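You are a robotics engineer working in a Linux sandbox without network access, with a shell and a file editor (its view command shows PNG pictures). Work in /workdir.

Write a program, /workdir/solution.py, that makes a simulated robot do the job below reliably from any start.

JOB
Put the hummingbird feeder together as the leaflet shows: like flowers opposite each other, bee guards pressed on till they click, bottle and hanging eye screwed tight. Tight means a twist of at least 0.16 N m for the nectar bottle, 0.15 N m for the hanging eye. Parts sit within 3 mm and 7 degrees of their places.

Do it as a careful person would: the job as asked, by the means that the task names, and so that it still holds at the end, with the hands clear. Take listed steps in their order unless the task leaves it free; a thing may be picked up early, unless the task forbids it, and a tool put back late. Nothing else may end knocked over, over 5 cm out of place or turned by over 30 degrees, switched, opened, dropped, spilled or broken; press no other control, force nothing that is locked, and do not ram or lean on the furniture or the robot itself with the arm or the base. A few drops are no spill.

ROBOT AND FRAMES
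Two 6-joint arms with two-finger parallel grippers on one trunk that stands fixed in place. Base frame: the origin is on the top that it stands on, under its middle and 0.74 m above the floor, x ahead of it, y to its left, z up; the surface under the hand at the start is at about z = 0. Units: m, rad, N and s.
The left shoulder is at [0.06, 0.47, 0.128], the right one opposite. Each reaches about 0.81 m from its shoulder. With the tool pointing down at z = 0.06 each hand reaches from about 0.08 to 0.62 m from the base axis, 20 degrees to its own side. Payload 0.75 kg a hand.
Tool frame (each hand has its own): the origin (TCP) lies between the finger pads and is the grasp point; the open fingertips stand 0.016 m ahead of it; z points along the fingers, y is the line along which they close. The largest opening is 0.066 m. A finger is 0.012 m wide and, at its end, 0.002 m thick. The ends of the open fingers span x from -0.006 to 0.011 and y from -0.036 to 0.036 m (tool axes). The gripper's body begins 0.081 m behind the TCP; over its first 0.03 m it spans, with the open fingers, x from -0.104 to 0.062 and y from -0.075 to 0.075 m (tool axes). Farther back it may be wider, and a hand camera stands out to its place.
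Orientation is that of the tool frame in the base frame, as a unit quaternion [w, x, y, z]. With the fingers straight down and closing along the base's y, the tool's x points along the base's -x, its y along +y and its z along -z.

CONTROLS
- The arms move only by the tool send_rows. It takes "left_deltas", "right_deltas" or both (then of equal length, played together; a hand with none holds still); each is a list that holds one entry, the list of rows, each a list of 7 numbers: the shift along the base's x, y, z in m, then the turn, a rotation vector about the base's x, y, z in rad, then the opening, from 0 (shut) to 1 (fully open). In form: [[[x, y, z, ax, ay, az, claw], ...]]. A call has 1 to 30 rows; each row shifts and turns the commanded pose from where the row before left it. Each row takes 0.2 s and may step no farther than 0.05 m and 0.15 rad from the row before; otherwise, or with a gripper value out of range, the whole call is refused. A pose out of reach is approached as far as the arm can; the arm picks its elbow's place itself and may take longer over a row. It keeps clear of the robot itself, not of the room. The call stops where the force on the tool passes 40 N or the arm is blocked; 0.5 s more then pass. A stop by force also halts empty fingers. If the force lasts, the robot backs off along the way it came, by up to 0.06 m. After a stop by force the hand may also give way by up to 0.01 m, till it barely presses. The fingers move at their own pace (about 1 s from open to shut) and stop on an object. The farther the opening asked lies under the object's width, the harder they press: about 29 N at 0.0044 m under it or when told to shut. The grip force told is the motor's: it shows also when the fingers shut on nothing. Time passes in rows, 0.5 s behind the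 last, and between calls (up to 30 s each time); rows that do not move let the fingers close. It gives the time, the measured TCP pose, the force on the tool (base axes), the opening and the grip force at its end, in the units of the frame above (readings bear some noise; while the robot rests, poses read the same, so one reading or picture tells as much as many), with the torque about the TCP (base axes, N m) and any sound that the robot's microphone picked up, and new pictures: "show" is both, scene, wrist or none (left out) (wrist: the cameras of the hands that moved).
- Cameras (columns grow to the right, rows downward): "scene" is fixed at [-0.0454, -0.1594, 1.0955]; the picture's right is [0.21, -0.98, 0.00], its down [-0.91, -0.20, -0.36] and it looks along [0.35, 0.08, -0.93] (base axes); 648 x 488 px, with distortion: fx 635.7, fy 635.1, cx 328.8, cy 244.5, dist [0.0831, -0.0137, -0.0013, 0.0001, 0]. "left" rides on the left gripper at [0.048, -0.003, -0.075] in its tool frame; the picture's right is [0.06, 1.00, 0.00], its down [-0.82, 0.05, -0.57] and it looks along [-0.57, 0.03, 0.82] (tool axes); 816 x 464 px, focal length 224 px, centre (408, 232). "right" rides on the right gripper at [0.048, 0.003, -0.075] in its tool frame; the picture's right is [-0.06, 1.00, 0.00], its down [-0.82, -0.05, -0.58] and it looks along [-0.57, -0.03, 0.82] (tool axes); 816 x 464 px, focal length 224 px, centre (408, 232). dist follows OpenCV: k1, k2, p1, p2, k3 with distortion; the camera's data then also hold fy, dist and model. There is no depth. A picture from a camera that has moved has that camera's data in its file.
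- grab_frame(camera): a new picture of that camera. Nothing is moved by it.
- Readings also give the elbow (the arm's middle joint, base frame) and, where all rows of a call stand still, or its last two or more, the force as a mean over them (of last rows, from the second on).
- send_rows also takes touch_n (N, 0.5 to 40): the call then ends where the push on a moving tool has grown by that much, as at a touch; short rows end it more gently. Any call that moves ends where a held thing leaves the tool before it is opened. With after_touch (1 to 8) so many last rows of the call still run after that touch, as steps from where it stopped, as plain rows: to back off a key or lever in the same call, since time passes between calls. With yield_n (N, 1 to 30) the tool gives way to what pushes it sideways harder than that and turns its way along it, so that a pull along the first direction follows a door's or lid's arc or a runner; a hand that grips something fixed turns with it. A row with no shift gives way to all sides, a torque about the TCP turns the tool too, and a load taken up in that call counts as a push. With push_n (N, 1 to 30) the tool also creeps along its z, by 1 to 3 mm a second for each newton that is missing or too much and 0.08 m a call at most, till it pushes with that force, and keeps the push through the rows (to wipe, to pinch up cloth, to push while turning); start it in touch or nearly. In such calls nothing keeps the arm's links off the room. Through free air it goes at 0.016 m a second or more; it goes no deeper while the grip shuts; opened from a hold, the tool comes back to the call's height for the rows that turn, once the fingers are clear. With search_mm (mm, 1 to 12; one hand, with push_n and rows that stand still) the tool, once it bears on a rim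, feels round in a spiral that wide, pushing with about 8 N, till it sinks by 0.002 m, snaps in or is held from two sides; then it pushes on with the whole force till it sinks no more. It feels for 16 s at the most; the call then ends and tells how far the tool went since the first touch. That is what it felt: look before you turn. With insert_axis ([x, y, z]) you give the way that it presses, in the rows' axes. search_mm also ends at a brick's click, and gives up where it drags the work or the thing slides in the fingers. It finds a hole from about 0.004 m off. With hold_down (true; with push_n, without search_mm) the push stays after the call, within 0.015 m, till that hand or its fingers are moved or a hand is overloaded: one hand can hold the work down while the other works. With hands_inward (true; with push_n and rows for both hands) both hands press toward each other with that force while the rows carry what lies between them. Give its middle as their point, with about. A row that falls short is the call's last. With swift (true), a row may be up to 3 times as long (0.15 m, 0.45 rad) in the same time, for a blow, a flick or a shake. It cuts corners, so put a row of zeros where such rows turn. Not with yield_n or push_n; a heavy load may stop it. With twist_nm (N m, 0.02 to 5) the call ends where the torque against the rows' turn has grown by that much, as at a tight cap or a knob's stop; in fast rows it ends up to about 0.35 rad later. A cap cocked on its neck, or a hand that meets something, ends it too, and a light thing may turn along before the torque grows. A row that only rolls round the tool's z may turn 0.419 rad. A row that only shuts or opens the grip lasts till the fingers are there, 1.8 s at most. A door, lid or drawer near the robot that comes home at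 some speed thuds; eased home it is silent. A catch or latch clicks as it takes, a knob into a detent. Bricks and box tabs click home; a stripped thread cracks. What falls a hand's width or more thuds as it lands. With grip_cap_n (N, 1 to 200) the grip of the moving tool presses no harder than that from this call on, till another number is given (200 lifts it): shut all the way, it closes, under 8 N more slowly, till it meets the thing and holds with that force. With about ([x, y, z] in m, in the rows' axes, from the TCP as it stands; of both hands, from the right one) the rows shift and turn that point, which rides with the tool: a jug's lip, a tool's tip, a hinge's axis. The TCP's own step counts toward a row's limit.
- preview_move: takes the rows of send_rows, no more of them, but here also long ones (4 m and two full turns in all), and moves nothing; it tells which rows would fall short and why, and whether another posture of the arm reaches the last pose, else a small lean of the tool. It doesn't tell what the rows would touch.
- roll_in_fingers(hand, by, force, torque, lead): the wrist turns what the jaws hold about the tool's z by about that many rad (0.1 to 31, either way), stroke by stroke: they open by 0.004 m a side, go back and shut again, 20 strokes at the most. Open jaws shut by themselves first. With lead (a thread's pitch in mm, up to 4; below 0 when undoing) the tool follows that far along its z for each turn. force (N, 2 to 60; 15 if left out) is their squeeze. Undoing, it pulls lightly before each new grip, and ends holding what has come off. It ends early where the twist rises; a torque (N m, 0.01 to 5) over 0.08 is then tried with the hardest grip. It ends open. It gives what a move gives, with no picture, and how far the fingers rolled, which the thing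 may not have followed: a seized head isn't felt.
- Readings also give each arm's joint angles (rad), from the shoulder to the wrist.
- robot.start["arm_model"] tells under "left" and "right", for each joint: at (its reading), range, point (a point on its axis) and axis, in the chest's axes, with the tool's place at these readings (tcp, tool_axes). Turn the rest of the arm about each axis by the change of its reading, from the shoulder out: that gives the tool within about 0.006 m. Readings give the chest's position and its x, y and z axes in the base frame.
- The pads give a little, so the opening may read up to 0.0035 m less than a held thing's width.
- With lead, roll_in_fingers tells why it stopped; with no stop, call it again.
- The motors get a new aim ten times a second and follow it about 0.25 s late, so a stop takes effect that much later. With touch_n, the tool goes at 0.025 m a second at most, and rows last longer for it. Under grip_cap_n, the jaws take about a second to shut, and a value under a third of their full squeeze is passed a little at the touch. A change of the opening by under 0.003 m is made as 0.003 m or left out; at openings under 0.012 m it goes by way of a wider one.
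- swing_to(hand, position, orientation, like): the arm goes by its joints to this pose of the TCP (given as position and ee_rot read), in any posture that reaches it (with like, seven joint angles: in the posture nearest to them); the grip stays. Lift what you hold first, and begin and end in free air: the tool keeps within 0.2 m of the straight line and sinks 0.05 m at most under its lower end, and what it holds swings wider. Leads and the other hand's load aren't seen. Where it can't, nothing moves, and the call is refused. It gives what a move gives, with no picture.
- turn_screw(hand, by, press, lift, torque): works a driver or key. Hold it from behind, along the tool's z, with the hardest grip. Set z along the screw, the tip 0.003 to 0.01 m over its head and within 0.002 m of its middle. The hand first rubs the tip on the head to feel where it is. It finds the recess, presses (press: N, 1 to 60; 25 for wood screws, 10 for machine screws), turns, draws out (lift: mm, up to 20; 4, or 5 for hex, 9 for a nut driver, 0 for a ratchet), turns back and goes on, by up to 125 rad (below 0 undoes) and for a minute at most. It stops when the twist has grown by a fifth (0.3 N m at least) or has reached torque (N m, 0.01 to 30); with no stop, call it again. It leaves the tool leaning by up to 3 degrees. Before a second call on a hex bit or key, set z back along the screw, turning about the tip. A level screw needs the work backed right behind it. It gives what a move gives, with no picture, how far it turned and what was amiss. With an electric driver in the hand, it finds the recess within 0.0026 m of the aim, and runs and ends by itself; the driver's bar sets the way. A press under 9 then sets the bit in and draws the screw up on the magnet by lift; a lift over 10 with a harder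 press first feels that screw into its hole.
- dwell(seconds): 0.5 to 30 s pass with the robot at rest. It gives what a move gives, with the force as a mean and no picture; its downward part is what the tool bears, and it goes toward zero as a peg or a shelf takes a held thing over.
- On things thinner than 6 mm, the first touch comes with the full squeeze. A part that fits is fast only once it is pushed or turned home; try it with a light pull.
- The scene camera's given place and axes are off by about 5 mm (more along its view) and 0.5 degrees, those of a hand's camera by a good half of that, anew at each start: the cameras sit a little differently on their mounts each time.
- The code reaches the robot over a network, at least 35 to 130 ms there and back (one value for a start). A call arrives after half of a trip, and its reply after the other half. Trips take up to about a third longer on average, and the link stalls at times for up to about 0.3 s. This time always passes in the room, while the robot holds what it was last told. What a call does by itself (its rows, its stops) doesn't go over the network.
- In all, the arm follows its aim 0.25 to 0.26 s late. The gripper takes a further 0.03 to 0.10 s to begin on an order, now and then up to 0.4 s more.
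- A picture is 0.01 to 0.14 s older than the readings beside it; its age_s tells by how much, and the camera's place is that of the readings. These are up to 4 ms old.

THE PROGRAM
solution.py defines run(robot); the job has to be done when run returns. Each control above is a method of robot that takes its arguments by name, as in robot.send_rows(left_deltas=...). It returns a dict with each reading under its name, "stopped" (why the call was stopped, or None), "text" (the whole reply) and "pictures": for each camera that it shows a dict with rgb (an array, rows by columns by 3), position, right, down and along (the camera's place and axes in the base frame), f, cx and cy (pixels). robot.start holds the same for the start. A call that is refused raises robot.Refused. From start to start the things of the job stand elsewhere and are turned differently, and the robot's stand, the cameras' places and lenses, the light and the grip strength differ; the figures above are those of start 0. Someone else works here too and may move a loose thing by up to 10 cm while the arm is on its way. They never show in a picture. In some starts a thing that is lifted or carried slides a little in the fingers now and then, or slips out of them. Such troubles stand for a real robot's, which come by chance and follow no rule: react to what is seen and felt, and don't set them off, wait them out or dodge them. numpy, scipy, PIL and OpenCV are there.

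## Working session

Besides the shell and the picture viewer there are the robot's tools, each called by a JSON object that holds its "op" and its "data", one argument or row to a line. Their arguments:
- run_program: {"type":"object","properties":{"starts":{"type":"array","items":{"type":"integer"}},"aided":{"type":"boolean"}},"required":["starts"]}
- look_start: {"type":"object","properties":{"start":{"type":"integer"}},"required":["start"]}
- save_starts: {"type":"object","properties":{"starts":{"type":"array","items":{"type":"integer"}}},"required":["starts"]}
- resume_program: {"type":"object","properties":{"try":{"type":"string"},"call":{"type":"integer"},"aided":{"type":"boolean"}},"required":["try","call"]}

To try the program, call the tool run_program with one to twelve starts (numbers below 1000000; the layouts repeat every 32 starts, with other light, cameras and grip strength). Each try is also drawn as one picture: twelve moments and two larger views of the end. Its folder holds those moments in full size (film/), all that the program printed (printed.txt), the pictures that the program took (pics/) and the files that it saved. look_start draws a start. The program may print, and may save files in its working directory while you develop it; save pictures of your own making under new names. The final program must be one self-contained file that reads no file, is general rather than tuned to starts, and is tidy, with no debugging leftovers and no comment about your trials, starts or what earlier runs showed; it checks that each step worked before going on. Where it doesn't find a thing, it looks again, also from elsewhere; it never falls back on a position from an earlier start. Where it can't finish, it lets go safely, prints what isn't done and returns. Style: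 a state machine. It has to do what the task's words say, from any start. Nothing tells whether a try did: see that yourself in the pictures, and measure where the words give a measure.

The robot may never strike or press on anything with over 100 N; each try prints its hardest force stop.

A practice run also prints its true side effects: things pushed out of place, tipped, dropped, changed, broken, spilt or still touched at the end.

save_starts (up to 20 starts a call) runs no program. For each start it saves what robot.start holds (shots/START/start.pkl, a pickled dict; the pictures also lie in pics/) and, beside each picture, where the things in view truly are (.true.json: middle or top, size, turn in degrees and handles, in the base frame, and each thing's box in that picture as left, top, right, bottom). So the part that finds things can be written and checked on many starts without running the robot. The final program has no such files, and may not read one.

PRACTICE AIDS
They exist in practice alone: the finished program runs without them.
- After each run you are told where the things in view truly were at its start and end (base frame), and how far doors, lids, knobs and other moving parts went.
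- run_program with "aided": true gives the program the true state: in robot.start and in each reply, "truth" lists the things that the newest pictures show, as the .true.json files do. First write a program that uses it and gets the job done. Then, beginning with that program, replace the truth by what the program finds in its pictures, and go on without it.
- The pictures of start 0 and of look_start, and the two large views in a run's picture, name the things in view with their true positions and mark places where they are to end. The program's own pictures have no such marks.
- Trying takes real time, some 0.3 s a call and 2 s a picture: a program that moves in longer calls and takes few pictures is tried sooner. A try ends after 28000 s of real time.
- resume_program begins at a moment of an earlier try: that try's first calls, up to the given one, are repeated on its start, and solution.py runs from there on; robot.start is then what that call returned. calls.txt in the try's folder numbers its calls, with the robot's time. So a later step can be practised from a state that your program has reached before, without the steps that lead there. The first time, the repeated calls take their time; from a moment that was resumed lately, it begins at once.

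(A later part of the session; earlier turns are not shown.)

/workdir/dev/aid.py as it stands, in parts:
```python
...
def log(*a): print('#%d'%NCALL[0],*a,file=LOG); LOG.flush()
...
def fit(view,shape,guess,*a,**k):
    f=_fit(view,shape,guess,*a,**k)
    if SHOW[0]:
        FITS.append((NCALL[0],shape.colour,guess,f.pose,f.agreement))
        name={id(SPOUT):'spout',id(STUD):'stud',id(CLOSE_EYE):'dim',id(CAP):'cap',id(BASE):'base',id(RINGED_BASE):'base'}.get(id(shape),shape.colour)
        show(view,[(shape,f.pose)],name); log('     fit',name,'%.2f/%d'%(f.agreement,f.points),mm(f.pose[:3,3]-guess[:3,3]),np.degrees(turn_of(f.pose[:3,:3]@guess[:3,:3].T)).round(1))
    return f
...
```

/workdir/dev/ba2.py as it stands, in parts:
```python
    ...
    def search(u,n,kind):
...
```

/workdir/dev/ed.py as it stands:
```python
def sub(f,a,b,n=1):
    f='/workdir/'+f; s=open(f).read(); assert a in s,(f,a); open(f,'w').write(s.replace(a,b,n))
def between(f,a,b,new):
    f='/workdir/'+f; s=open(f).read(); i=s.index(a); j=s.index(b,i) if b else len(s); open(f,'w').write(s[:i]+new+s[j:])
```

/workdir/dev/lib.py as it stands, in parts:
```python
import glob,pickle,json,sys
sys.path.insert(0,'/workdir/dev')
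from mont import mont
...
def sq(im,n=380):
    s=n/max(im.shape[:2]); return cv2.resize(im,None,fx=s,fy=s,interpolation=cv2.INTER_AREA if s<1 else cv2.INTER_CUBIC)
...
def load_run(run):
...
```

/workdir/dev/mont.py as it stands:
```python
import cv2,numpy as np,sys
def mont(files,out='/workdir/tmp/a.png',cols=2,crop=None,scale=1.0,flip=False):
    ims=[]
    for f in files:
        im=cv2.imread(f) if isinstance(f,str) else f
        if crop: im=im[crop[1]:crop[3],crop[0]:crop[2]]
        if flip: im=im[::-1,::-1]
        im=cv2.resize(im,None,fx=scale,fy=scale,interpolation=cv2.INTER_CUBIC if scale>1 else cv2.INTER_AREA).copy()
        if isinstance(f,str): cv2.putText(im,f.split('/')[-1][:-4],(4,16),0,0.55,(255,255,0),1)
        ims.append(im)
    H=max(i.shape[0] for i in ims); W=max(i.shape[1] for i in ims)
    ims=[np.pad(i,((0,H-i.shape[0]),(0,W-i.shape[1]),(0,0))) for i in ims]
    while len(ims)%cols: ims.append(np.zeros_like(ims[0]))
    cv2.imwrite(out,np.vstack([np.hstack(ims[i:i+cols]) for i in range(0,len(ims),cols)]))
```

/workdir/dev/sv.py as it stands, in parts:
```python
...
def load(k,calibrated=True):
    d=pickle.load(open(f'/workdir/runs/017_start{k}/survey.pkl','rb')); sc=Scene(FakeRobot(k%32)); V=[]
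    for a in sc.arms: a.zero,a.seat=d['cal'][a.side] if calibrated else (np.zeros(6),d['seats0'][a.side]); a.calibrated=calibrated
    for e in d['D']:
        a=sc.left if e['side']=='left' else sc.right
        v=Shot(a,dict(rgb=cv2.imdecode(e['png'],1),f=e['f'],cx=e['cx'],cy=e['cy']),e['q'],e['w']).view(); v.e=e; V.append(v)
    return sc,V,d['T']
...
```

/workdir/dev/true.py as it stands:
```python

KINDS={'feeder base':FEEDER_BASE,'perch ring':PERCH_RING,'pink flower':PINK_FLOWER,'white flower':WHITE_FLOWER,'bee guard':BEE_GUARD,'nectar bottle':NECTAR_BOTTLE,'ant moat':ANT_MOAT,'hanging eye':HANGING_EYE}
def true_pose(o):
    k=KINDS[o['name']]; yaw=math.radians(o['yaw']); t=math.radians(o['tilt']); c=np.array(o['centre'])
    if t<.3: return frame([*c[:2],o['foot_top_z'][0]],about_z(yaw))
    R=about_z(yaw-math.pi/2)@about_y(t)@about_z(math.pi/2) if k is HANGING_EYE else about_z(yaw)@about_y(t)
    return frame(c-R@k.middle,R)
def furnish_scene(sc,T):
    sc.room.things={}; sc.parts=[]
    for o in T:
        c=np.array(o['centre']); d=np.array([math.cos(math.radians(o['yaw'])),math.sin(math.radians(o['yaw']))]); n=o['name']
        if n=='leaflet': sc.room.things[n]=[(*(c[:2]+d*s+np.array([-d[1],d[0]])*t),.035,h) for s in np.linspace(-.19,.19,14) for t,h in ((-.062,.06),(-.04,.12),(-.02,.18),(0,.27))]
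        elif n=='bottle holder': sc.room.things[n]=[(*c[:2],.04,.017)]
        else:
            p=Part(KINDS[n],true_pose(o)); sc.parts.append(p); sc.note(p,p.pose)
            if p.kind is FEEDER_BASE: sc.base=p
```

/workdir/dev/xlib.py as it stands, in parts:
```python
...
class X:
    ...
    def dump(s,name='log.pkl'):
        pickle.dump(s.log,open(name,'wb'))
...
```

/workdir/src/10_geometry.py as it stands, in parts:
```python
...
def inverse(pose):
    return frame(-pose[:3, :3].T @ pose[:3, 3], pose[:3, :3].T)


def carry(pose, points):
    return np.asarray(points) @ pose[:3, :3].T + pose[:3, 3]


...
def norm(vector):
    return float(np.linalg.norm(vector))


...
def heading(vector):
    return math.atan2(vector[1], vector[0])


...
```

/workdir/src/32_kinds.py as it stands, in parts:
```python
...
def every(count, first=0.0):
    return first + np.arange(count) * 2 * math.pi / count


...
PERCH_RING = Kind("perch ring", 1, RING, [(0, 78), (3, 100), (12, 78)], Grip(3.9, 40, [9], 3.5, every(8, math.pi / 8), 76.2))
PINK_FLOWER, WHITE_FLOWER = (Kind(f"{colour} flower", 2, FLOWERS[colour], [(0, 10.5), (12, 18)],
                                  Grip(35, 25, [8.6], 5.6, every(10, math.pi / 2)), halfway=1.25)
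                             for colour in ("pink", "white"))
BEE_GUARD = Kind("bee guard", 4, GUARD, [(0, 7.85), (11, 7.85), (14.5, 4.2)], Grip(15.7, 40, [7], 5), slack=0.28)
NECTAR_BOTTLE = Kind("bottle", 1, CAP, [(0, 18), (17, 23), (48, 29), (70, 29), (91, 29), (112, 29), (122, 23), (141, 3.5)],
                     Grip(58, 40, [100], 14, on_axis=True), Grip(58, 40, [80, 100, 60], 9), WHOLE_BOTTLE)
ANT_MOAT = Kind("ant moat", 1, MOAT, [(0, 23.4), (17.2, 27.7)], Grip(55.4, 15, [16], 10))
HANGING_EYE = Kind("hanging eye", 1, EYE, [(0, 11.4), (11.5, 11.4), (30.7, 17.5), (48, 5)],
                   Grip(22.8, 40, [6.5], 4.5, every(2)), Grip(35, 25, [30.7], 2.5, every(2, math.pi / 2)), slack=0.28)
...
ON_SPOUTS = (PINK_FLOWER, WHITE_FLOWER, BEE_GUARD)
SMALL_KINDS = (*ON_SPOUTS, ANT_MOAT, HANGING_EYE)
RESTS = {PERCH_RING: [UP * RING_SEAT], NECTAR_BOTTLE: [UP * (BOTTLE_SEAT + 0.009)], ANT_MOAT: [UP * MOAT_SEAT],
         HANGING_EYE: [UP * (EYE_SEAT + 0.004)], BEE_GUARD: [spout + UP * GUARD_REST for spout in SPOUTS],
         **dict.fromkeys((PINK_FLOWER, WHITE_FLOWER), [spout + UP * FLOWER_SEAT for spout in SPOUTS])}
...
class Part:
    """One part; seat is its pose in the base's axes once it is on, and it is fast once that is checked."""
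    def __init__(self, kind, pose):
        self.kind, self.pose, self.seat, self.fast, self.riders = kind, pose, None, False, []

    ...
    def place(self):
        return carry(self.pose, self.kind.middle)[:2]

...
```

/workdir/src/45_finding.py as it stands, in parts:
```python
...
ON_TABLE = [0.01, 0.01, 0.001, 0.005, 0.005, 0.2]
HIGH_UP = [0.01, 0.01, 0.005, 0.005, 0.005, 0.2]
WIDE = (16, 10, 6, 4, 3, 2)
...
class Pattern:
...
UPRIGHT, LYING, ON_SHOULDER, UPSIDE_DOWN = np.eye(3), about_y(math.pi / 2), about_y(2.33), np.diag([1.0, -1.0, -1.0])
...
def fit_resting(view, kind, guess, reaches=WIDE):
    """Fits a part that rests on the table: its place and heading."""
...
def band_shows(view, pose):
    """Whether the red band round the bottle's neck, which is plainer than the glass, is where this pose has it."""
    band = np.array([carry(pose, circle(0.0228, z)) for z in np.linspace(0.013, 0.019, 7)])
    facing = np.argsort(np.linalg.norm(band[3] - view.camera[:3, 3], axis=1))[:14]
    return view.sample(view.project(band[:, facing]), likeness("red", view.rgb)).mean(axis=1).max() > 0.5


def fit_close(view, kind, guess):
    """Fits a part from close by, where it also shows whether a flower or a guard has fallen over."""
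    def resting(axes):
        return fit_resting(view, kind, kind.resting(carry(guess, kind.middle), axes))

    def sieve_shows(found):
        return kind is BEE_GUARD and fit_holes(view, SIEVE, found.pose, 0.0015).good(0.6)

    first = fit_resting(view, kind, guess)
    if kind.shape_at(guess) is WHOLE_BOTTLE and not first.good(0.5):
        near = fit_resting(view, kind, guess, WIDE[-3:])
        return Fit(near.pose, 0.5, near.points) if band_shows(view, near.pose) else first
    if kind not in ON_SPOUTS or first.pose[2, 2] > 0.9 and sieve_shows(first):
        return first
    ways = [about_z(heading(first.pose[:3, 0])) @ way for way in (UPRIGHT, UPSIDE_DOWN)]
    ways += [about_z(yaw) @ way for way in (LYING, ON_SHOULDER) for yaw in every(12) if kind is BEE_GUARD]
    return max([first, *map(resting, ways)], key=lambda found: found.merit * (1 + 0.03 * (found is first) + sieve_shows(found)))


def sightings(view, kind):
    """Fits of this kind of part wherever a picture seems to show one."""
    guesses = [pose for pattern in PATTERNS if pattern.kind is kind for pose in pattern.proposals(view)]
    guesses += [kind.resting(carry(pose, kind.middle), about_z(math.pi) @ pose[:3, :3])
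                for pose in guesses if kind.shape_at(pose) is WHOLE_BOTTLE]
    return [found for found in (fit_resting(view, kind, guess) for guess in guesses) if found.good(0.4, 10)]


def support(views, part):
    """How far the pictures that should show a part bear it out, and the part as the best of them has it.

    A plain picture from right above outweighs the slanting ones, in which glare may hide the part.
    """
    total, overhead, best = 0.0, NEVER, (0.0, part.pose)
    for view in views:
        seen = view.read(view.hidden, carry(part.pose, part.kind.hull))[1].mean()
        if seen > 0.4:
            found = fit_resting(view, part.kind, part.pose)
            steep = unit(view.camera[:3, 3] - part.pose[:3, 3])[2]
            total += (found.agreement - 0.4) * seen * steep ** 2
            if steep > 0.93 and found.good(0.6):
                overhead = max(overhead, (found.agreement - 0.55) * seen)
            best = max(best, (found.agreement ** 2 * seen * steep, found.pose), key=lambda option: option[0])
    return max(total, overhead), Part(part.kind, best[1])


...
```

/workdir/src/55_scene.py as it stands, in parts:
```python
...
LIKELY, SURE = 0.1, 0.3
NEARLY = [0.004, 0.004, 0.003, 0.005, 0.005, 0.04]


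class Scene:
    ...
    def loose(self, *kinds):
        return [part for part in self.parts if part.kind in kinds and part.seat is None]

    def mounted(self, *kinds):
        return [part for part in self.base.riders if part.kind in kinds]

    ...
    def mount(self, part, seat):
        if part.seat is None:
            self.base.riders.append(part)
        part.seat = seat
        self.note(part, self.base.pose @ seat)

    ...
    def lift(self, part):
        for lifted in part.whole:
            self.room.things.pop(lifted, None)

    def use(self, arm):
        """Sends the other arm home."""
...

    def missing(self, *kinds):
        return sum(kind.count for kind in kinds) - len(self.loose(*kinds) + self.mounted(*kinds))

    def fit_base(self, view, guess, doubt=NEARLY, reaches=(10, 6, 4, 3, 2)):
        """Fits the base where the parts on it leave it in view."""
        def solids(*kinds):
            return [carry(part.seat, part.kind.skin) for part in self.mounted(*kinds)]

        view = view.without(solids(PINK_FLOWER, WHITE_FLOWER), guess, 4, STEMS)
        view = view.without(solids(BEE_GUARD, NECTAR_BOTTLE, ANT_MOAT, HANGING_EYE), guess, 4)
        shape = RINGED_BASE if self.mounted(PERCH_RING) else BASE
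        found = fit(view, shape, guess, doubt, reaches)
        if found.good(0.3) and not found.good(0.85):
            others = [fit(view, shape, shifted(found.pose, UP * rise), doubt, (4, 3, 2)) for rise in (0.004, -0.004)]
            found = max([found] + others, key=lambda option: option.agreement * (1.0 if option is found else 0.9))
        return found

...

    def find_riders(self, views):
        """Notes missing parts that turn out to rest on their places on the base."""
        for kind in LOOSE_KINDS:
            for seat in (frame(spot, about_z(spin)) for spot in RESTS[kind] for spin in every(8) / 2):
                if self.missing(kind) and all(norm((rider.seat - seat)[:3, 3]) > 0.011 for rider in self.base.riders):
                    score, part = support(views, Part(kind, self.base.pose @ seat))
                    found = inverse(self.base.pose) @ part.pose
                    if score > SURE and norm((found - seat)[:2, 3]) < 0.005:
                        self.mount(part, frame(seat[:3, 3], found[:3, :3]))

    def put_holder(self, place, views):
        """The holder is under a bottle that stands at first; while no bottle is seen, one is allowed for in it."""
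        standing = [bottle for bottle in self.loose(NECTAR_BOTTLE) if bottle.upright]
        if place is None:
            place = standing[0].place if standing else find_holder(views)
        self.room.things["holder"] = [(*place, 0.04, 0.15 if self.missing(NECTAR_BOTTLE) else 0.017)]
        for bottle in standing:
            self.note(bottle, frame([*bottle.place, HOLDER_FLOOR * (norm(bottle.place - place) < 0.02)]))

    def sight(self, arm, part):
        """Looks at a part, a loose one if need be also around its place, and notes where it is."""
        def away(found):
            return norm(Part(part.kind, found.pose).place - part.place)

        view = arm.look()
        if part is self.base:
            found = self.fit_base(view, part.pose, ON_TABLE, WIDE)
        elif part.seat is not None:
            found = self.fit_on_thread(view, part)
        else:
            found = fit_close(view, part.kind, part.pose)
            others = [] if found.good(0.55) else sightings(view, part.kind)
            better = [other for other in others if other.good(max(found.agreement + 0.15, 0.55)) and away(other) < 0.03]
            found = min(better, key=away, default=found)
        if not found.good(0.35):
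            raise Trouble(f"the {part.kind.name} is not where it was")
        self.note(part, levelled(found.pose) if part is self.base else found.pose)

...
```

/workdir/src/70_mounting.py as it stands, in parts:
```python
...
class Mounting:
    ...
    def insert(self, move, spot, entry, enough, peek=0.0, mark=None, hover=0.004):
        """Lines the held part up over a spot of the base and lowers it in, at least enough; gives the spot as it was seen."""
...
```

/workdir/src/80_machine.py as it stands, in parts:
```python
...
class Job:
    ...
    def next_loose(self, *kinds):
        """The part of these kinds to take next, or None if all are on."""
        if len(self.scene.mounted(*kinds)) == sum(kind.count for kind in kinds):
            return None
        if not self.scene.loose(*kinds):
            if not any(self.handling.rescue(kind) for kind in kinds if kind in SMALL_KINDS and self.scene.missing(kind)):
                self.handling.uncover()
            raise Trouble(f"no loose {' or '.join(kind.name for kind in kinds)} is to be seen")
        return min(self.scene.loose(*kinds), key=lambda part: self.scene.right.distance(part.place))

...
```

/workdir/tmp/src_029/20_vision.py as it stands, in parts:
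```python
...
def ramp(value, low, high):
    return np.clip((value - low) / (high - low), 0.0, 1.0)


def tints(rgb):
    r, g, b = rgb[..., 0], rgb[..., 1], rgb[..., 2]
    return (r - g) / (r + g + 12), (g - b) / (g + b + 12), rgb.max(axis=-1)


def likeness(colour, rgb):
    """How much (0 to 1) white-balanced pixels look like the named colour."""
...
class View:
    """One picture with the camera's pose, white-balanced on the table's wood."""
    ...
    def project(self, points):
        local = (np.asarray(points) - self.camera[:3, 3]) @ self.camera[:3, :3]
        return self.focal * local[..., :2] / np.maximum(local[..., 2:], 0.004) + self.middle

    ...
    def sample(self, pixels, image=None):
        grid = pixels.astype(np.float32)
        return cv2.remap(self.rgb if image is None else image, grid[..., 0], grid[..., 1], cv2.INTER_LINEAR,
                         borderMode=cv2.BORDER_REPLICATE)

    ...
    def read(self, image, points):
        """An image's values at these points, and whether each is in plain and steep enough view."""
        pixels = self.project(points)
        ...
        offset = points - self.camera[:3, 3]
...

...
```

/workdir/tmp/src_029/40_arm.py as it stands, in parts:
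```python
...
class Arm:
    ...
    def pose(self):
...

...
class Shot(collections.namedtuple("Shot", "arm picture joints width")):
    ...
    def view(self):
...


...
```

View /workdir/tmp/a.png

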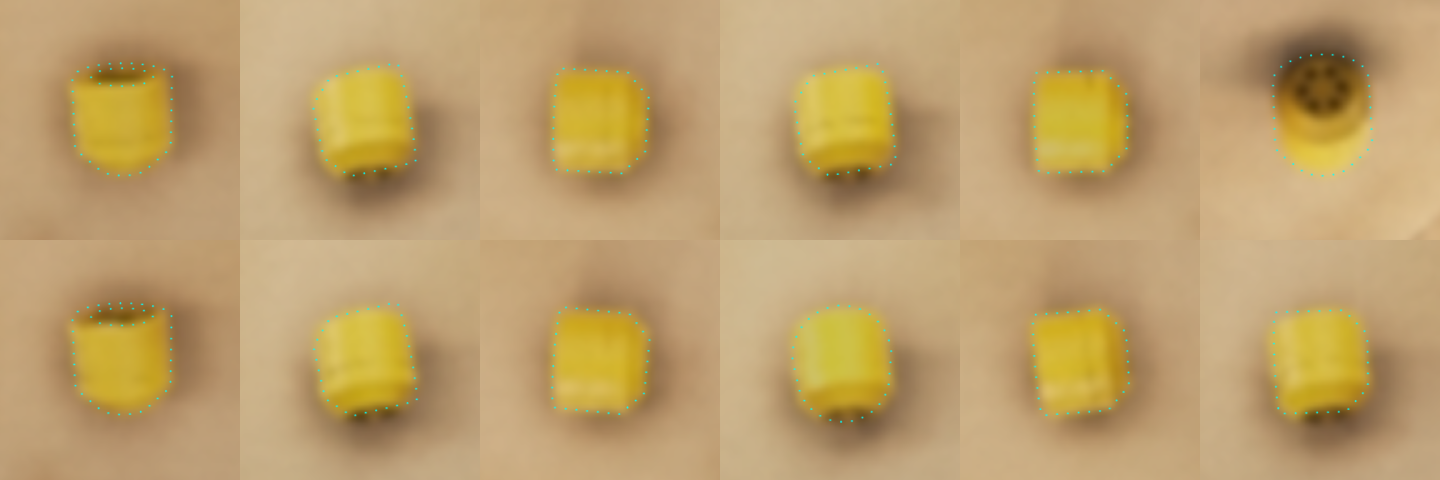

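```bash
cd /workdir; cat > tmp/p.py <<'E'
import sys; sys.path.insert(0,'/workdir/dev')
from ed import *
sub('src/45_finding.py','''def fit_close(view, kind, guess):
    """Fits a part from close by, where it also shows whether a flower or a guard has fallen over."""
''','''def fit_close(view, kind, guess, earlier=()):
    """Fits a part from close by; with earlier views, that also shows whether a flower or a guard has fallen over."""
''')
sub('src/45_finding.py','''    first = fit_resting(view, kind, guess)
    if kind.shape_at''','''    def worth(found):
        merit = found.merit + sum(fit(old, kind.shape, found.pose, NEARLY, (4, 3, 2)).merit for old in earlier)
        return merit * (1 + 0.03 * (found is first) + sieve_shows(found))

    first = fit_resting(view, kind, guess)
    if kind.shape_at''')
sub('src/45_finding.py','key=lambda found: found.merit * (1 + 0.03 * (found is first) + sieve_shows(found)))','key=worth)')
sub('src/55_scene.py','NEARLY = [0.004, 0.004, 0.003, 0.005, 0.005, 0.04]\n','')
sub('src/45_finding.py','HIGH_UP =','NEARLY = [0.004, 0.004, 0.003, 0.005, 0.005, 0.04]\nHIGH_UP =')
sub('src/55_scene.py','''            found = fit_close(view, part.kind, part.pose)
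''','''            found = fit_close(view, part.kind, part.pose, part.views)
            part.views = [*part.views[-2:], view]
''')
sub('src/55_scene.py','''            self.room.things.pop(lifted, None)
''','''            self.room.things.pop(lifted, None)
        part.views = []
''')
sub('src/32_kinds.py','''        self.kind, self.pose, self.seat, self.fast, self.riders = kind, pose, None, False, []''','''        self.kind, self.pose, self.seat, self.fast = kind, pose, None, False
        self.riders, self.views = [], []''')
E
python3 tmp/p.py; cat > tmp/v.py <<'E'
import sys; sys.path.insert(0,'/workdir/dev')
from lib import *
sc,d,shot=load_run('030_start132'); ns=[n for n in sorted(d['SHOTS']) if 904<n<957]
g=BEE_GUARD.resting(np.array([0.3932,-0.3013]),UPRIGHT); old=[]; out=[]
for n in ns:
    v=shot(n).view(); f=fit_close(v,BEE_GUARD,g,old); g=f.pose; old=[*old[-2:],v]
    out.append('%d/%d'%(math.degrees(heading(g[:3,2])),math.degrees(math.acos(g[2,2]))))
print(*out)
E
python3 tmp/v.py; grep -n "TROUBLE\|SURPRISE\|TAKE\|survey\|DROPP\| ON \|RESC" runs/030_start39/log.txt | sed -n '8,200p' | cut -c1-185 | grep -v "survey" | head -50
```

```text
110/90 114/90 110/90 111/90 109/90 111/90 109/90 110/90 109/90 108/90 113/90 109/90 111/90 109/90 109/90 109/90 113/90 109/90 110/90 110/90 110/90 109/90 111/90 108/90 113/90 108/90
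68:#109 TAKE white flower right score 4.8 [ 280.6 -156.2] -> [157.7  26.3  55. ] tilts 0 0
80:#121 DROPPED white flower 19 T(166 5 z26 yaw-122 tilt49)
81:#121 TROUBLE dropped
86:#196 TAKE pink flower right score 4.8 [ 428.8 -314.9] -> [137.8 -43.8  55. ] tilts 0 0
112:#216   ON pink flower T(141 -45 z34 yaw-99 tilt0) T(188 -20 z0 yaw72 tilt0)
113:#216 TAKE white flower right score 4.4 [387.1 -26.8] -> [206.8 -65.3  55. ] tilts 0 0
139:#238   ON white flower T(213 -67 z34 yaw-15 tilt0) T(188 -20 z0 yaw72 tilt0)
144:#264 RESCUED True white flower
145:#264 TROUBLE no loose pink flower or white flower is to be seen
148:#300 TAKE white flower right score 4.7 [ 223.4 -203.2] -> [159.1  25.3  55. ] tilts 0 0
162:#311 TROUBLE the bottle is not where it was
170:#352 TAKE white flower right score 4.8 [ 223.5 -202.5] -> [134.  -41.9  55. ] tilts 0 0
204:#372 TROUBLE the white flower does not sit on its place
217:#414 TAKE bee guard right score 4.3 [ 211.7 -353.1] -> [207.3 -66.9  55. ] tilts 0 0
227:#426 DROPPED bee guard 18 T(126 -79 z0 yaw-155 tilt180)
228:#426 TROUBLE dropped
233:#491 TAKE bee guard right score 4.6 [ 265.5 -358.5] -> [230.2   4.2  55. ] tilts 0 0
253:#510   ON bee guard None None
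262:#519 TAKE bee guard right score 4.5 [ 302.9 -495.6] -> [137.6 -42.4  55. ] tilts 0 0
314:#570 TROUBLE the bee guard does not go in
323:#647 TAKE base right score 3.7 [184.  -15.6] -> [170. -60.   0.] tilts 0 0
339:#664 TAKE bee guard right score 4.6 [ 298.9 -497.9] -> [ 196.7 -104.4   55. ] tilts 0 0
362:#689 TROUBLE the bee guard does not sit on its place
388:#777 TROUBLE a bee guard has not clicked
401:#852 TROUBLE a bee guard has not clicked
410:#943 TROUBLE the right arm was stopped: stopped in row 6 (right hand): the force on the tool passed its limit at 51 N (the readings are from after the stop); the commanded pose is n
415:#1007 TAKE bee guard right score 4.8 [  41.9 -131.1] -> [ 177.5 -170.1   55. ] tilts 0 0
427:#1018 TROUBLE the bottle is not where it was
436:#1087 TAKE bee guard right score 4.8 [  40.6 -132. ] -> [ 118.9 -213.9   55. ] tilts 0 0
448:#1098 TROUBLE the bottle is not where it was
457:#1165 TAKE bee guard right score 4.7 [  41.1 -130.7] -> [ 177.2 -169.7   55. ] tilts 0 0
469:#1176 TROUBLE the bottle is not where it was
478:#1250 TAKE bee guard right score 4.7 [  41.6 -131.6] -> [ 118.7 -212.3   55. ] tilts 0 0
490:#1261 TROUBLE the bottle is not where it was
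```

```bash
cd /workdir; grep -n "survey" runs/030_start39/log.txt | cut -c1-120 | awk 'NR<=16 || NR%5==0'; grep -c survey runs/0{26,27}_start7/log.txt runs/028_start103/log.txt; grep -h survey runs/028_start103/log.txt | cut -c1-100; cat > tmp/v.py <<'E'
import sys; sys.path.insert(0,'/workdir/dev')
from lib import *
sc,d,shot=load_run('030_start39'); ns=[n for n in sorted(d['SHOTS']) if 264<n<301]
ims=[]; P=np.array([0.039,-0.219,0.029])
for n in ns:
    v=shot(n).view(); u=v.project(P); seen=v.read(v.hidden,P[None])[1][0]
    if seen:
        s=sightings(v,NECTAR_BOTTLE); print(n,[(round(f.agreement,2),f.points,Part(NECTAR_BOTTLE,f.pose).place.round(3),f.pose[2,2].round(1)) for f in s])
        im=np.clip(v.rgb,0,255).astype(np.uint8)[:,:,::-1]; ims.append(sq(cv2.getRectSubPix(im,(220,220),(float(u[0]),float(u[1]))),330))
mont(ims[:8],cols=4)
E
python3 tmp/v.py
```

```text
4:#65 survey bas(182 -19) per(191 284) bot(36 -220 lying) ant(418 -455) pin(428 -314) pin(266 -239) whi(280 -156) whi(38
5:#68 survey bas(182 -19) per(191 284) bot(36 -220 lying) ant(418 -455) pin(428 -314) pin(266 -239) whi(280 -156) whi(38
6:#70 survey bas(182 -19) per(191 284) bot(36 -220 lying) ant(418 -455) pin(428 -314) pin(266 -239) whi(280 -156) whi(38
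82:#151 survey bas(182 -18) ant(418 -456) pin(428 -314) whi(387 -26) bee(211 -353) bee(264 -358) bee(303 -495) bee(41 -1
83:#161 survey bas(182 -20) bot(37 -220 lying) ant(419 -456) pin(428 -314) whi(387 -26) bee(211 -353) bee(264 -358) bee(
84:#181 survey bas(183 -19) bot(37 -220 lying) ant(419 -456) pin(428 -314) whi(387 -26) bee(212 -350) bee(264 -358) bee(
85:#196 survey bas(183 -19) bot(36 -219 lying) ant(418 -455) pin(428 -314) whi(387 -26) bee(212 -350) bee(264 -358) bee(
146:#294 survey bas(183 -19) ant(417 -456) whi(223 -203) bee(211 -352) bee(266 -358) bee(304 -495) bee(41 -131) han(404 
147:#300 survey bas(183 -20) ant(419 -456) whi(223 -203) bee(211 -352) bee(266 -358) bee(304 -495) bee(41 -131) han(404 
167:#348 survey bas(181 -19) ant(418 -456) whi(223 -202) bee(265 -358) bee(303 -494) bee(211 -352) bee(41 -131) han(403 
168:#350 survey bas(180 -19) ant(418 -456) whi(223 -202) bee(265 -358) bee(41 -131) bee(303 -494) bee(211 -352) han(403 
169:#352 survey bas(181 -19) bot(30 -223 lying) ant(418 -456) whi(223 -202) bee(265 -358) bee(211 -352) bee(303 -494) be
205:#401 survey bas(182 -17) ant(419 -455) bee(211 -353) bee(303 -495) bee(266 -358) bee(41 -132) han(403 96 lying)
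206:#409 survey bas(182 -19) bot(36 -220 lying) ant(419 -456) bee(302 -497) bee(211 -353) bee(41 -132) bee(266 -358) han
207:#411 survey bas(182 -19) bot(36 -220 lying) ant(419 -456) bee(302 -497) bee(211 -353) bee(266 -358) bee(41 -132) han
229:#456 survey bas(182 -17) ant(418 -455) bee(265 -358) bee(303 -495) bee(41 -131) han(403 96 lying)
319:#607 survey bas(181 -13) bot(31 -222 lying) ant(419 -456) bee(299 -496) bee(40 -131) han(403 96 lying)
364:#728 survey bas(175 -32) bot(36 -221 lying) ant(418 -456) bee(40 -130) han(403 96 lying)
391:#834 survey bas(175 -35) bot(36 -220 lying) ant(419 -457) bee(41 -131) han(403 97 lying)
405:#918 survey bas(172 -34) bot(36 -221 lying) ant(417 -455) bee(40 -132) han(403 95 lying)
432:#1055 survey bas(169 -221) ant(417 -455) bee(40 -131) han(403 96 lying)
454:#1141 survey bas(170 -221) ant(417 -456) bee(38 -129) han(402 96 lying)
476:#1243 survey bas(170 -220) ant(418 -455) bee(41 -131) han(404 95 lying)
runs/026_start7/log.txt:2
runs/027_start7/log.txt:1
runs/028_start103/log.txt:1
#65 survey bas(183 -18) per(192 285) bot(36 -219 lying) ant(418 -456) pin(430 -315) pin(268 -238) wh
294 []
```

View /workdir/tmp/a.png

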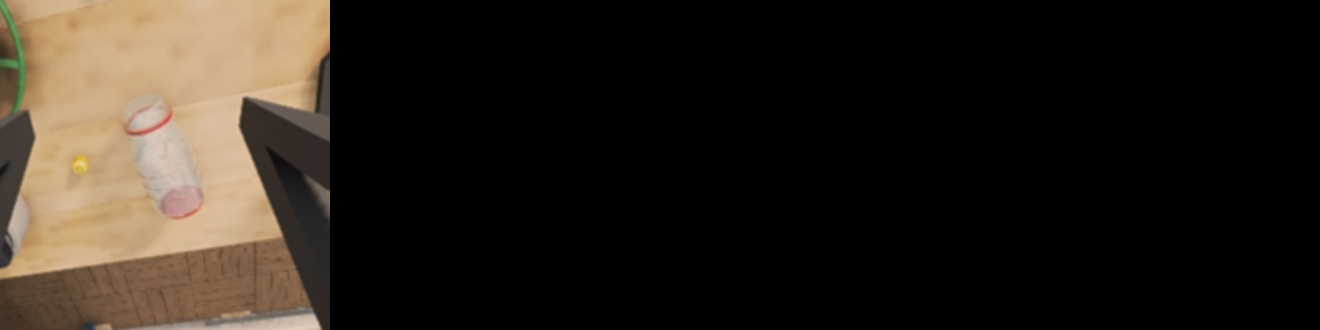

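```bash
cd /workdir; cat > tmp/p.py <<'E'
import sys; sys.path.insert(0,'/workdir/dev')
from ed import *
sub('src/45_finding.py','overhead = max(overhead, (found.agreement - 0.55) * seen)','overhead = max(overhead, min(found.agreement - 0.55, 0.25) * seen)')
between('src/55_scene.py','    def find_riders(','    def put_holder(','''    def find_riders(self, views):
        """Notes missing parts of the step at hand that turn out to rest on their places on the base."""
        for kind in next((kinds for kinds in STEPS if self.wanting(*kinds)), ()):
            for seat in (frame(spot, about_z(spin)) for spot in RESTS[kind] for spin in every(8) / 2):
                if self.missing(kind) and all(norm((rider.seat - seat)[:3, 3]) > 0.011 for rider in self.base.riders):
                    score, part = support(views, Part(kind, self.base.pose @ seat))
                    found = inverse(self.base.pose) @ part.pose
                    if score > SURE and norm((found - seat)[:2, 3]) < 0.005:
                        self.mount(part, frame(seat[:3, 3], found[:3, :3]))

''')
between('src/55_scene.py','    def missing(','    def fit_base(','''    def wanting(self, *kinds):
        """How many parts of these kinds are not on the base."""
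        return sum(kind.count for kind in kinds) - len(self.mounted(*kinds))

    def missing(self, *kinds):
        return self.wanting(*kinds) - len(self.loose(*kinds))

''')
sub('src/80_machine.py','if len(self.scene.mounted(*kinds)) == sum(kind.count for kind in kinds):','if not self.scene.wanting(*kinds):')
sub('src/32_kinds.py','SMALL_KINDS =','STEPS = [(PERCH_RING,), (PINK_FLOWER, WHITE_FLOWER), (BEE_GUARD,), (NECTAR_BOTTLE,), (ANT_MOAT,), (HANGING_EYE,)]\nSMALL_KINDS =')
E
python3 tmp/p.py; cat > tmp/v.py <<'E'
import sys; sys.path.insert(0,'/workdir/dev')
from lib import *
sc,d,shot=load_run('030_start39'); ns=[n for n in sorted(d['SHOTS']) if n<460]
ims=[]; P=np.array([0.036,-0.219,0.029]); g=None
for n in ns:
    v=shot(n).view(); u=v.project(P); seen=v.read(v.hidden,P[None])[1][0]
    if seen:
        s=[f for f in sightings(v,NECTAR_BOTTLE) if norm(Part(NECTAR_BOTTLE,f.pose).place-P[:2])<.03]
        if s and g is None: g=max(s,key=lambda f:f.merit).pose
        if g is None: continue
        f=fit_resting(v,NECTAR_BOTTLE,g); mid=carry(g,np.array([[0,0,z] for z in np.linspace(.04,.1,9)])); px=v.sample(v.project(mid)[None]); w,sa,b=tints(np.median(px[0],axis=0))
        side=v.sample(v.project(carry(g,np.array([[0,y,z] for z in np.linspace(.04,.1,9) for y in(-.05,.05)])))[None]); w2,sa2,b2=tints(np.median(side[0],axis=0))
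        print(n,[round(f.agreement,2) for f in s],'fit %.2f'%f.agreement,'in %.2f %.2f %d out %.2f %.2f %d'%(w,sa,b,w2,sa2,b2),band_shows(v,f.pose))
        if not s:
          for im in (np.clip(v.rgb,0,255).astype(np.uint8)[:,:,::-1],cv2.cvtColor((likeness('glass',v.rgb)*255).astype(np.uint8),cv2.COLOR_GRAY2BGR)): ims.append(sq(cv2.getRectSubPix(im,(180,180),(float(u[0]),float(u[1]))),240))
mont(ims[:12],cols=6)
E
python3 tmp/v.py
```

```text
28 [0.59] fit 0.55 in 0.04 0.04 203 out 0.07 0.10 205 True
31 [] fit 0.48 in 0.04 0.04 196 out 0.11 0.13 202 True
41 [] fit 0.47 in 0.04 0.05 205 out 0.09 0.13 194 True
60 [0.4] fit 0.55 in 0.03 0.04 176 out 0.09 0.15 184 True
65 [0.42, 0.41] fit 0.53 in 0.04 0.05 203 out 0.09 0.13 195 False
68 [] fit 0.46 in 0.05 0.07 190 out 0.09 0.13 196 True
70 [] fit 0.52 in 0.06 0.06 190 out 0.08 0.13 193 True
151 [0.48] fit 0.47 in 0.04 0.03 214 out 0.08 0.10 211 False
153 [] fit 0.54 in 0.05 0.07 193 out 0.08 0.12 198 True
155 [] fit 0.47 in 0.06 0.06 192 out 0.08 0.12 191 True
157 [0.41, 0.41] fit 0.57 in 0.04 0.04 178 out 0.10 0.14 182 False
184 [] fit 0.52 in 0.06 0.07 190 out 0.08 0.13 192 True
192 [] fit 0.62 in 0.06 0.06 191 out 0.08 0.12 193 True
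253 [] fit 0.73 in 0.05 0.04 184 out 0.07 0.10 122 False
255 [0.41] fit 0.39 in 0.04 0.04 177 out 0.08 0.12 191 True
294 [] fit 0.46 in 0.04 0.04 210 out 0.07 0.10 209 True
333 [0.42, 0.45] fit 0.53 in 0.04 0.05 208 out 0.09 0.12 193 True
348 [0.53] fit 0.52 in 0.04 0.04 210 out 0.08 0.12 204 False
350 [] fit 0.47 in 0.06 0.06 195 out 0.08 0.12 197 True
352 [] fit 0.49 in 0.05 0.06 193 out 0.08 0.12 196 True
401 [0.46] fit 0.36 in 0.05 0.04 214 out 0.09 0.13 200 False
403 [0.53, 0.4] fit 0.65 in 0.05 0.06 197 out 0.08 0.12 201 True
411 [] fit 0.52 in 0.06 0.06 195 out 0.09 0.13 195 True
456 [0.41] fit 0.52 in 0.04 0.04 203 out 0.08 0.10 202 True
459 [] fit 0.51 in 0.05 0.06 191 out 0.08 0.12 196 True
```

View /workdir/tmp/a.png

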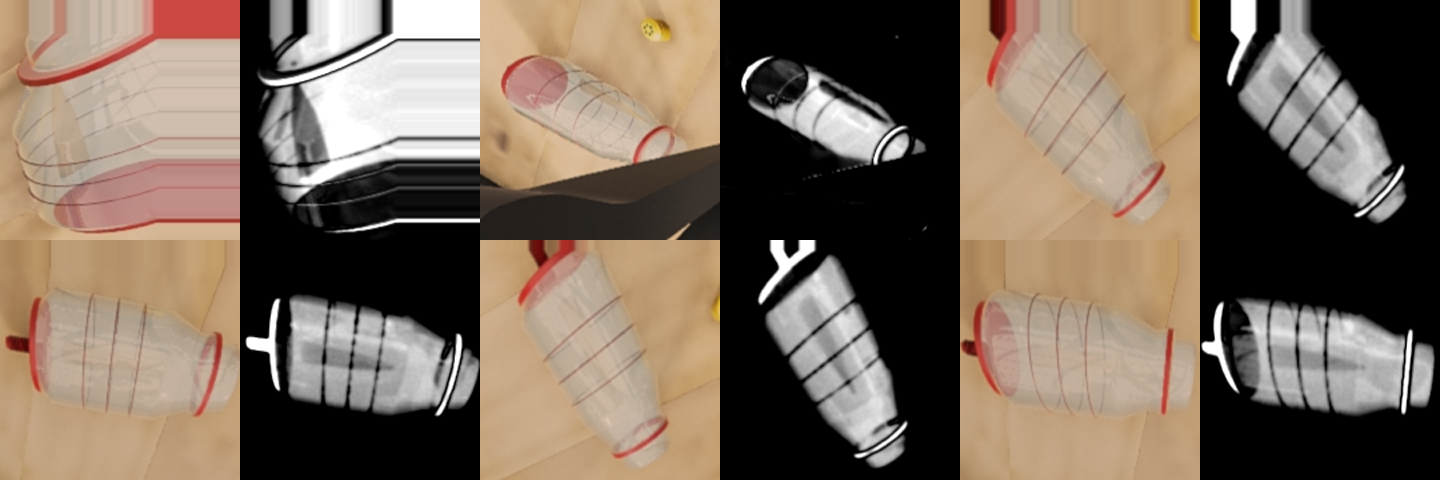

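```bash
cd /workdir; cat > dev/bt.py <<'E'
import sys; sys.path.insert(0,'/workdir/dev')
import lib
from lib import *
import os
if not os.path.exists('/workdir/tmp/bt.pkl'):
    D=[]
    for run in sorted(os.path.basename(r) for r in glob.glob('/workdir/runs/0[23][890]_*') if os.path.basename(r)[:3] in('028','029','030')):
        sc,d,shot=load_run(run); L=open(f'/workdir/runs/{run}/log.txt').read().split('\n')
        stop=min([int(l.split()[0][1:]) for l in L if 'TAKE bottle' in l or 'TROUBLE' in l]+[9999]); first=[l for l in L if ' survey ' in l][0]
        import re; m=re.search(r'bot\((-?\d+) (-?\d+) lying',first)
        if not m: continue
        P=np.array([int(m[1]),int(m[2]),29])/1000; V=[]
        for n in sorted(d['SHOTS']):
            if n>min(stop,110) and not (stop<n<stop+6): continue
            v=shot(n).view()
            if v.read(v.hidden,P+np.array([[.04,0,0],[-.04,0,0],[0,.04,0],[0,-.04,0],[0,0,0]]))[1].sum()>=4 and len(V)<5: v.rgb=v.rgb.astype(np.float16); V.append(v.__dict__)
        D.append((run,P,V))
    pickle.dump(D,open('/workdir/tmp/bt.pkl','wb'))
D=pickle.load(open('/workdir/tmp/bt.pkl','rb')); old=lib.likeness
def variant(name):
    def like(colour,rgb):
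        if colour!='glass' or name=='old': return old(colour,rgb)
        warm,sallow,bright=tints(rgb); red=old('red',rgb); lit=ramp(bright,70,110)
        if name=='a': return np.maximum(ramp(np.abs(sallow),0.115,0.06)*lit,red)
        if name=='b': return np.maximum(ramp(np.abs(sallow),0.13,0.05)*lit,red)
        if name=='c': return np.maximum(np.maximum(ramp(np.abs(warm)+np.abs(sallow),0.19,0.1),ramp(np.abs(sallow),0.07,0.03))*lit,red)
        if name=='d': return np.maximum(ramp(np.abs(sallow),0.10,0.05)*lit,red)
    return like
for name in sys.argv[1:]:
    lib.likeness=variant(name); hits=[]; ag=[]; false=[]; per=[]
    for run,P,V in D:
        h=0
        for dv in V:
            v=View.__new__(View); v.__dict__=dict(dv); v.rgb=v.rgb.astype(np.float32)
            S=[f for f in sightings(v,NECTAR_BOTTLE) if f.pose[2,2]<.5]; near=[f.agreement for f in S if norm(Part(NECTAR_BOTTLE,f.pose).place-P[:2])<.02]
            hits.append(bool(near)); h+=bool(near); ag+=[max(near)] if near else []; false+=[f.agreement for f in S if norm(Part(NECTAR_BOTTLE,f.pose).place-P[:2])>.06]
        per.append('%d/%d'%(h,len(V)))
    print(name,len(hits),'hit %.2f agree %.2f false %d max %.2f'%(np.mean(hits),np.mean(ag),len(false),max(false+[0])),*per,flush=True)
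E
export OMP_NUM_THREADS=1; python3 dev/bt.py old; (python3 dev/bt.py a b & python3 dev/bt.py c d; wait)
```

```text
old 133 hit 0.94 agree 0.71 false 58 max 0.68 5/5 2/3 5/5 5/5 2/2 5/5 4/4 4/5 5/5 5/5 4/5 5/5 2/2 4/4 5/5 5/5 5/5 2/2 4/4 5/5 5/5 5/5 5/5 5/5 5/5 2/5 4/4 5/5 3/3 3/5
a 133 hit 0.97 agree 0.82 false 75 max 0.70 5/5 3/3 5/5 5/5 2/2 5/5 4/4 4/5 5/5 5/5 4/5 5/5 2/2 4/4 5/5 5/5 5/5 2/2 4/4 5/5 5/5 5/5 5/5 5/5 5/5 5/5 4/4 5/5 3/3 3/5
c 133 hit 0.98 agree 0.78 false 71 max 0.69 5/5 3/3 5/5 5/5 2/2 5/5 4/4 5/5 5/5 5/5 4/5 5/5 2/2 4/4 5/5 5/5 5/5 2/2 4/4 5/5 5/5 5/5 5/5 5/5 5/5 4/5 4/4 5/5 3/3 4/5
d 133 hit 0.96 agree 0.76 false 68 max 0.72 5/5 2/3 5/5 5/5 2/2 5/5 4/4 4/5 5/5 5/5 4/5 5/5 2/2 4/4 5/5 5/5 5/5 2/2 4/4 5/5 5/5 5/5 5/5 5/5 5/5 5/5 4/4 5/5 3/3 3/5
b 133 hit 0.98 agree 0.81 false 70 max 0.67 5/5 3/3 5/5 5/5 2/2 5/5 4/4 4/5 5/5 5/5 4/5 5/5 2/2 4/4 5/5 5/5 5/5 2/2 4/4 5/5 5/5 5/5 5/5 5/5 5/5 5/5 4/4 5/5 3/3 5/5
```

```bash
cd /workdir; sed -n '/#541 TROUBLE\|#545 TROUBLE\|#544 TROUBLE/,$p' runs/030_start57/log.txt | head -12 | cut -c1-170; awk '/#54[0-9] TROUBLE/{f=1} f' runs/030_start57/log.txt | head -12 | cut -c1-170;  echo; grep -n "fit pink\|fit ivory" runs/030_start35/log.txt | tail -4 | cut -c1-120; echo; python3 - <<'E'
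import glob,re,numpy as np
A=[]
for f in glob.glob('/workdir/runs/0[23][089]_*/log.txt'):
    if f.split('/')[3][:3] not in('028','029','030'): continue
    L=open(f).read().split('\n')
    for i,l in enumerate(L):
        if '  ON ' in l and 'flower' in l:
            fits=[re.search(r'fit \w+ ([\d.]+)/(\d+) \[\s*(\S+)\s+(\S+)\s+(\S+?)\s*\]',x) for x in L[i-3:i]]
            fits=[(float(m[1]),float(m[5])) for m in fits if m]
            A.append((*max(fits),l.split()[2],f.split('/')[3],l.split('T(')[1][:30] if 'T(' in l else ''))
A.sort(); print(len(A)); print(*A[:8],sep='\n'); print(np.percentile([a[1] for a in A],[0,5,50,95,100])); print(*sorted(A,key=lambda a:-a[1])[:5],sep='\n')
E
```

```text
#545 TROUBLE the right arm was stopped: out of reach
#576 survey bas(135 -123) bot(471 -355 lying) ant(141 -340) bee(399 -283) bee(247 -22) bee(349 -169) bee(272 -433) han(363 12 lying)
#576 survey bas(135 -123) bot(471 -355 lying) ant(141 -340) bee(399 -283) bee(247 -22) bee(349 -169) bee(272 -433) han(363 12 lying)
#578      fit base 0.78/181 [ 4.5  3.6 -1.1] [ 0.  -0.1 -5.5]
#578      fit base 0.84/185 [-0.9  0.7 -1.7] [-0.   0.  -0.4]
#578      fit base 0.78/184 [ 0.1 -0.2  3.5] [-0.  -0.1 -0.1]
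#579      fit base 0.74/205 [-0.2  0.7  1.4] [ 0.1 -0.1 -0.4]
#579      fit base 0.92/193 [-0.8  0.3 -2.5] [ 0.  -0.   0.2]
#579      fit base 0.72/203 [ 0.3 -0.3  2.9] [ 0.  -0.1  0.3]
#579      fit ivory 0.54/102 [ 0.4 -0.4 -0.7] [0.5 0.8 4.6]
#579      fit ivory 0.56/104 [ 0.5 -0.5 -0.9] [  1.7   1.6 -17.1]
#579      fit ivory 0.23/105 [-0.2 -0.2 -1.3] [-0.5  0.4 15.3]
#545 TROUBLE the right arm was stopped: out of reach
#576 survey bas(135 -123) bot(471 -355 lying) ant(141 -340) bee(399 -283) bee(247 -22) bee(349 -169) bee(272 -433) han(363 12 lying)
#576 survey bas(135 -123) bot(471 -355 lying) ant(141 -340) bee(399 -283) bee(247 -22) bee(349 -169) bee(272 -433) han(363 12 lying)
#578      fit base 0.78/181 [ 4.5  3.6 -1.1] [ 0.  -0.1 -5.5]
#578      fit base 0.84/185 [-0.9  0.7 -1.7] [-0.   0.  -0.4]
#578      fit base 0.78/184 [ 0.1 -0.2  3.5] [-0.  -0.1 -0.1]
#579      fit base 0.74/205 [-0.2  0.7  1.4] [ 0.1 -0.1 -0.4]
#579      fit base 0.92/193 [-0.8  0.3 -2.5] [ 0.  -0.   0.2]
#579      fit base 0.72/203 [ 0.3 -0.3  2.9] [ 0.  -0.1  0.3]
#579      fit ivory 0.54/102 [ 0.4 -0.4 -0.7] [0.5 0.8 4.6]
#579      fit ivory 0.56/104 [ 0.5 -0.5 -0.9] [  1.7   1.6 -17.1]
#579      fit ivory 0.23/105 [-0.2 -0.2 -1.3] [-0.5  0.4 15.3]

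191:#469      fit pink 0.91/116 [ 0.1 -0.   0.8] [ 0.1  0.1 -0.2]
197:#473      fit pink 0.81/123 [0.3 0.  0.7] [-0.2  0.1  0.6]
198:#473      fit pink 0.80/121 [ 0.2 -0.1  0.6] [ -1.2   0.2 -22.7]
199:#473      fit pink 0.83/122 [0.3 0.1 0.7] [ 0.8 -0.  23.9]

125
(0.62, -1.2, 'pink', '028_start114', '555 -416 z34 yaw119 tilt0) ')
(0.62, -0.9, 'pink', '029_start129', '345 -137 z34 yaw78 tilt0) ')
(0.62, 5.4, 'pink', '030_start35', '288 -40 z36 yaw-22 tilt7) ')
(0.64, 0.0, 'pink', '028_start106', '480 -393 z34 yaw-24 tilt0) ')
(0.7, -0.3, 'white', '029_start131', '285 -41 z34 yaw-95 tilt0) ')
(0.7, 0.1, 'white', '030_start35', '277 -117 z34 yaw177 tilt0) ')
(0.71, 0.0, 'white', '028_start100', '537 -366 z34 yaw80 tilt0) ')
(0.72, -0.3, 'pink', '029_start131', '277 -116 z34 yaw-30 tilt0) ')
[-1.4  -0.68  0.2   1.86  5.4 ]
(0.62, 5.4, 'pink', '030_start35', '288 -40 z36 yaw-22 tilt7) ')
(0.82, 3.0, 'pink', '029_start132', '511 -442 z34 yaw-156 tilt0) ')
(0.91, 2.6, 'white', '028_start98', '502 -434 z34 yaw149 tilt0) ')
(0.87, 2.5, 'white', '030_start132', '442 -417 z34 yaw107 tilt0) ')
(0.84, 2.4, 'pink', '030_start100', '427 -428 z34 yaw97 tilt0) ')
```

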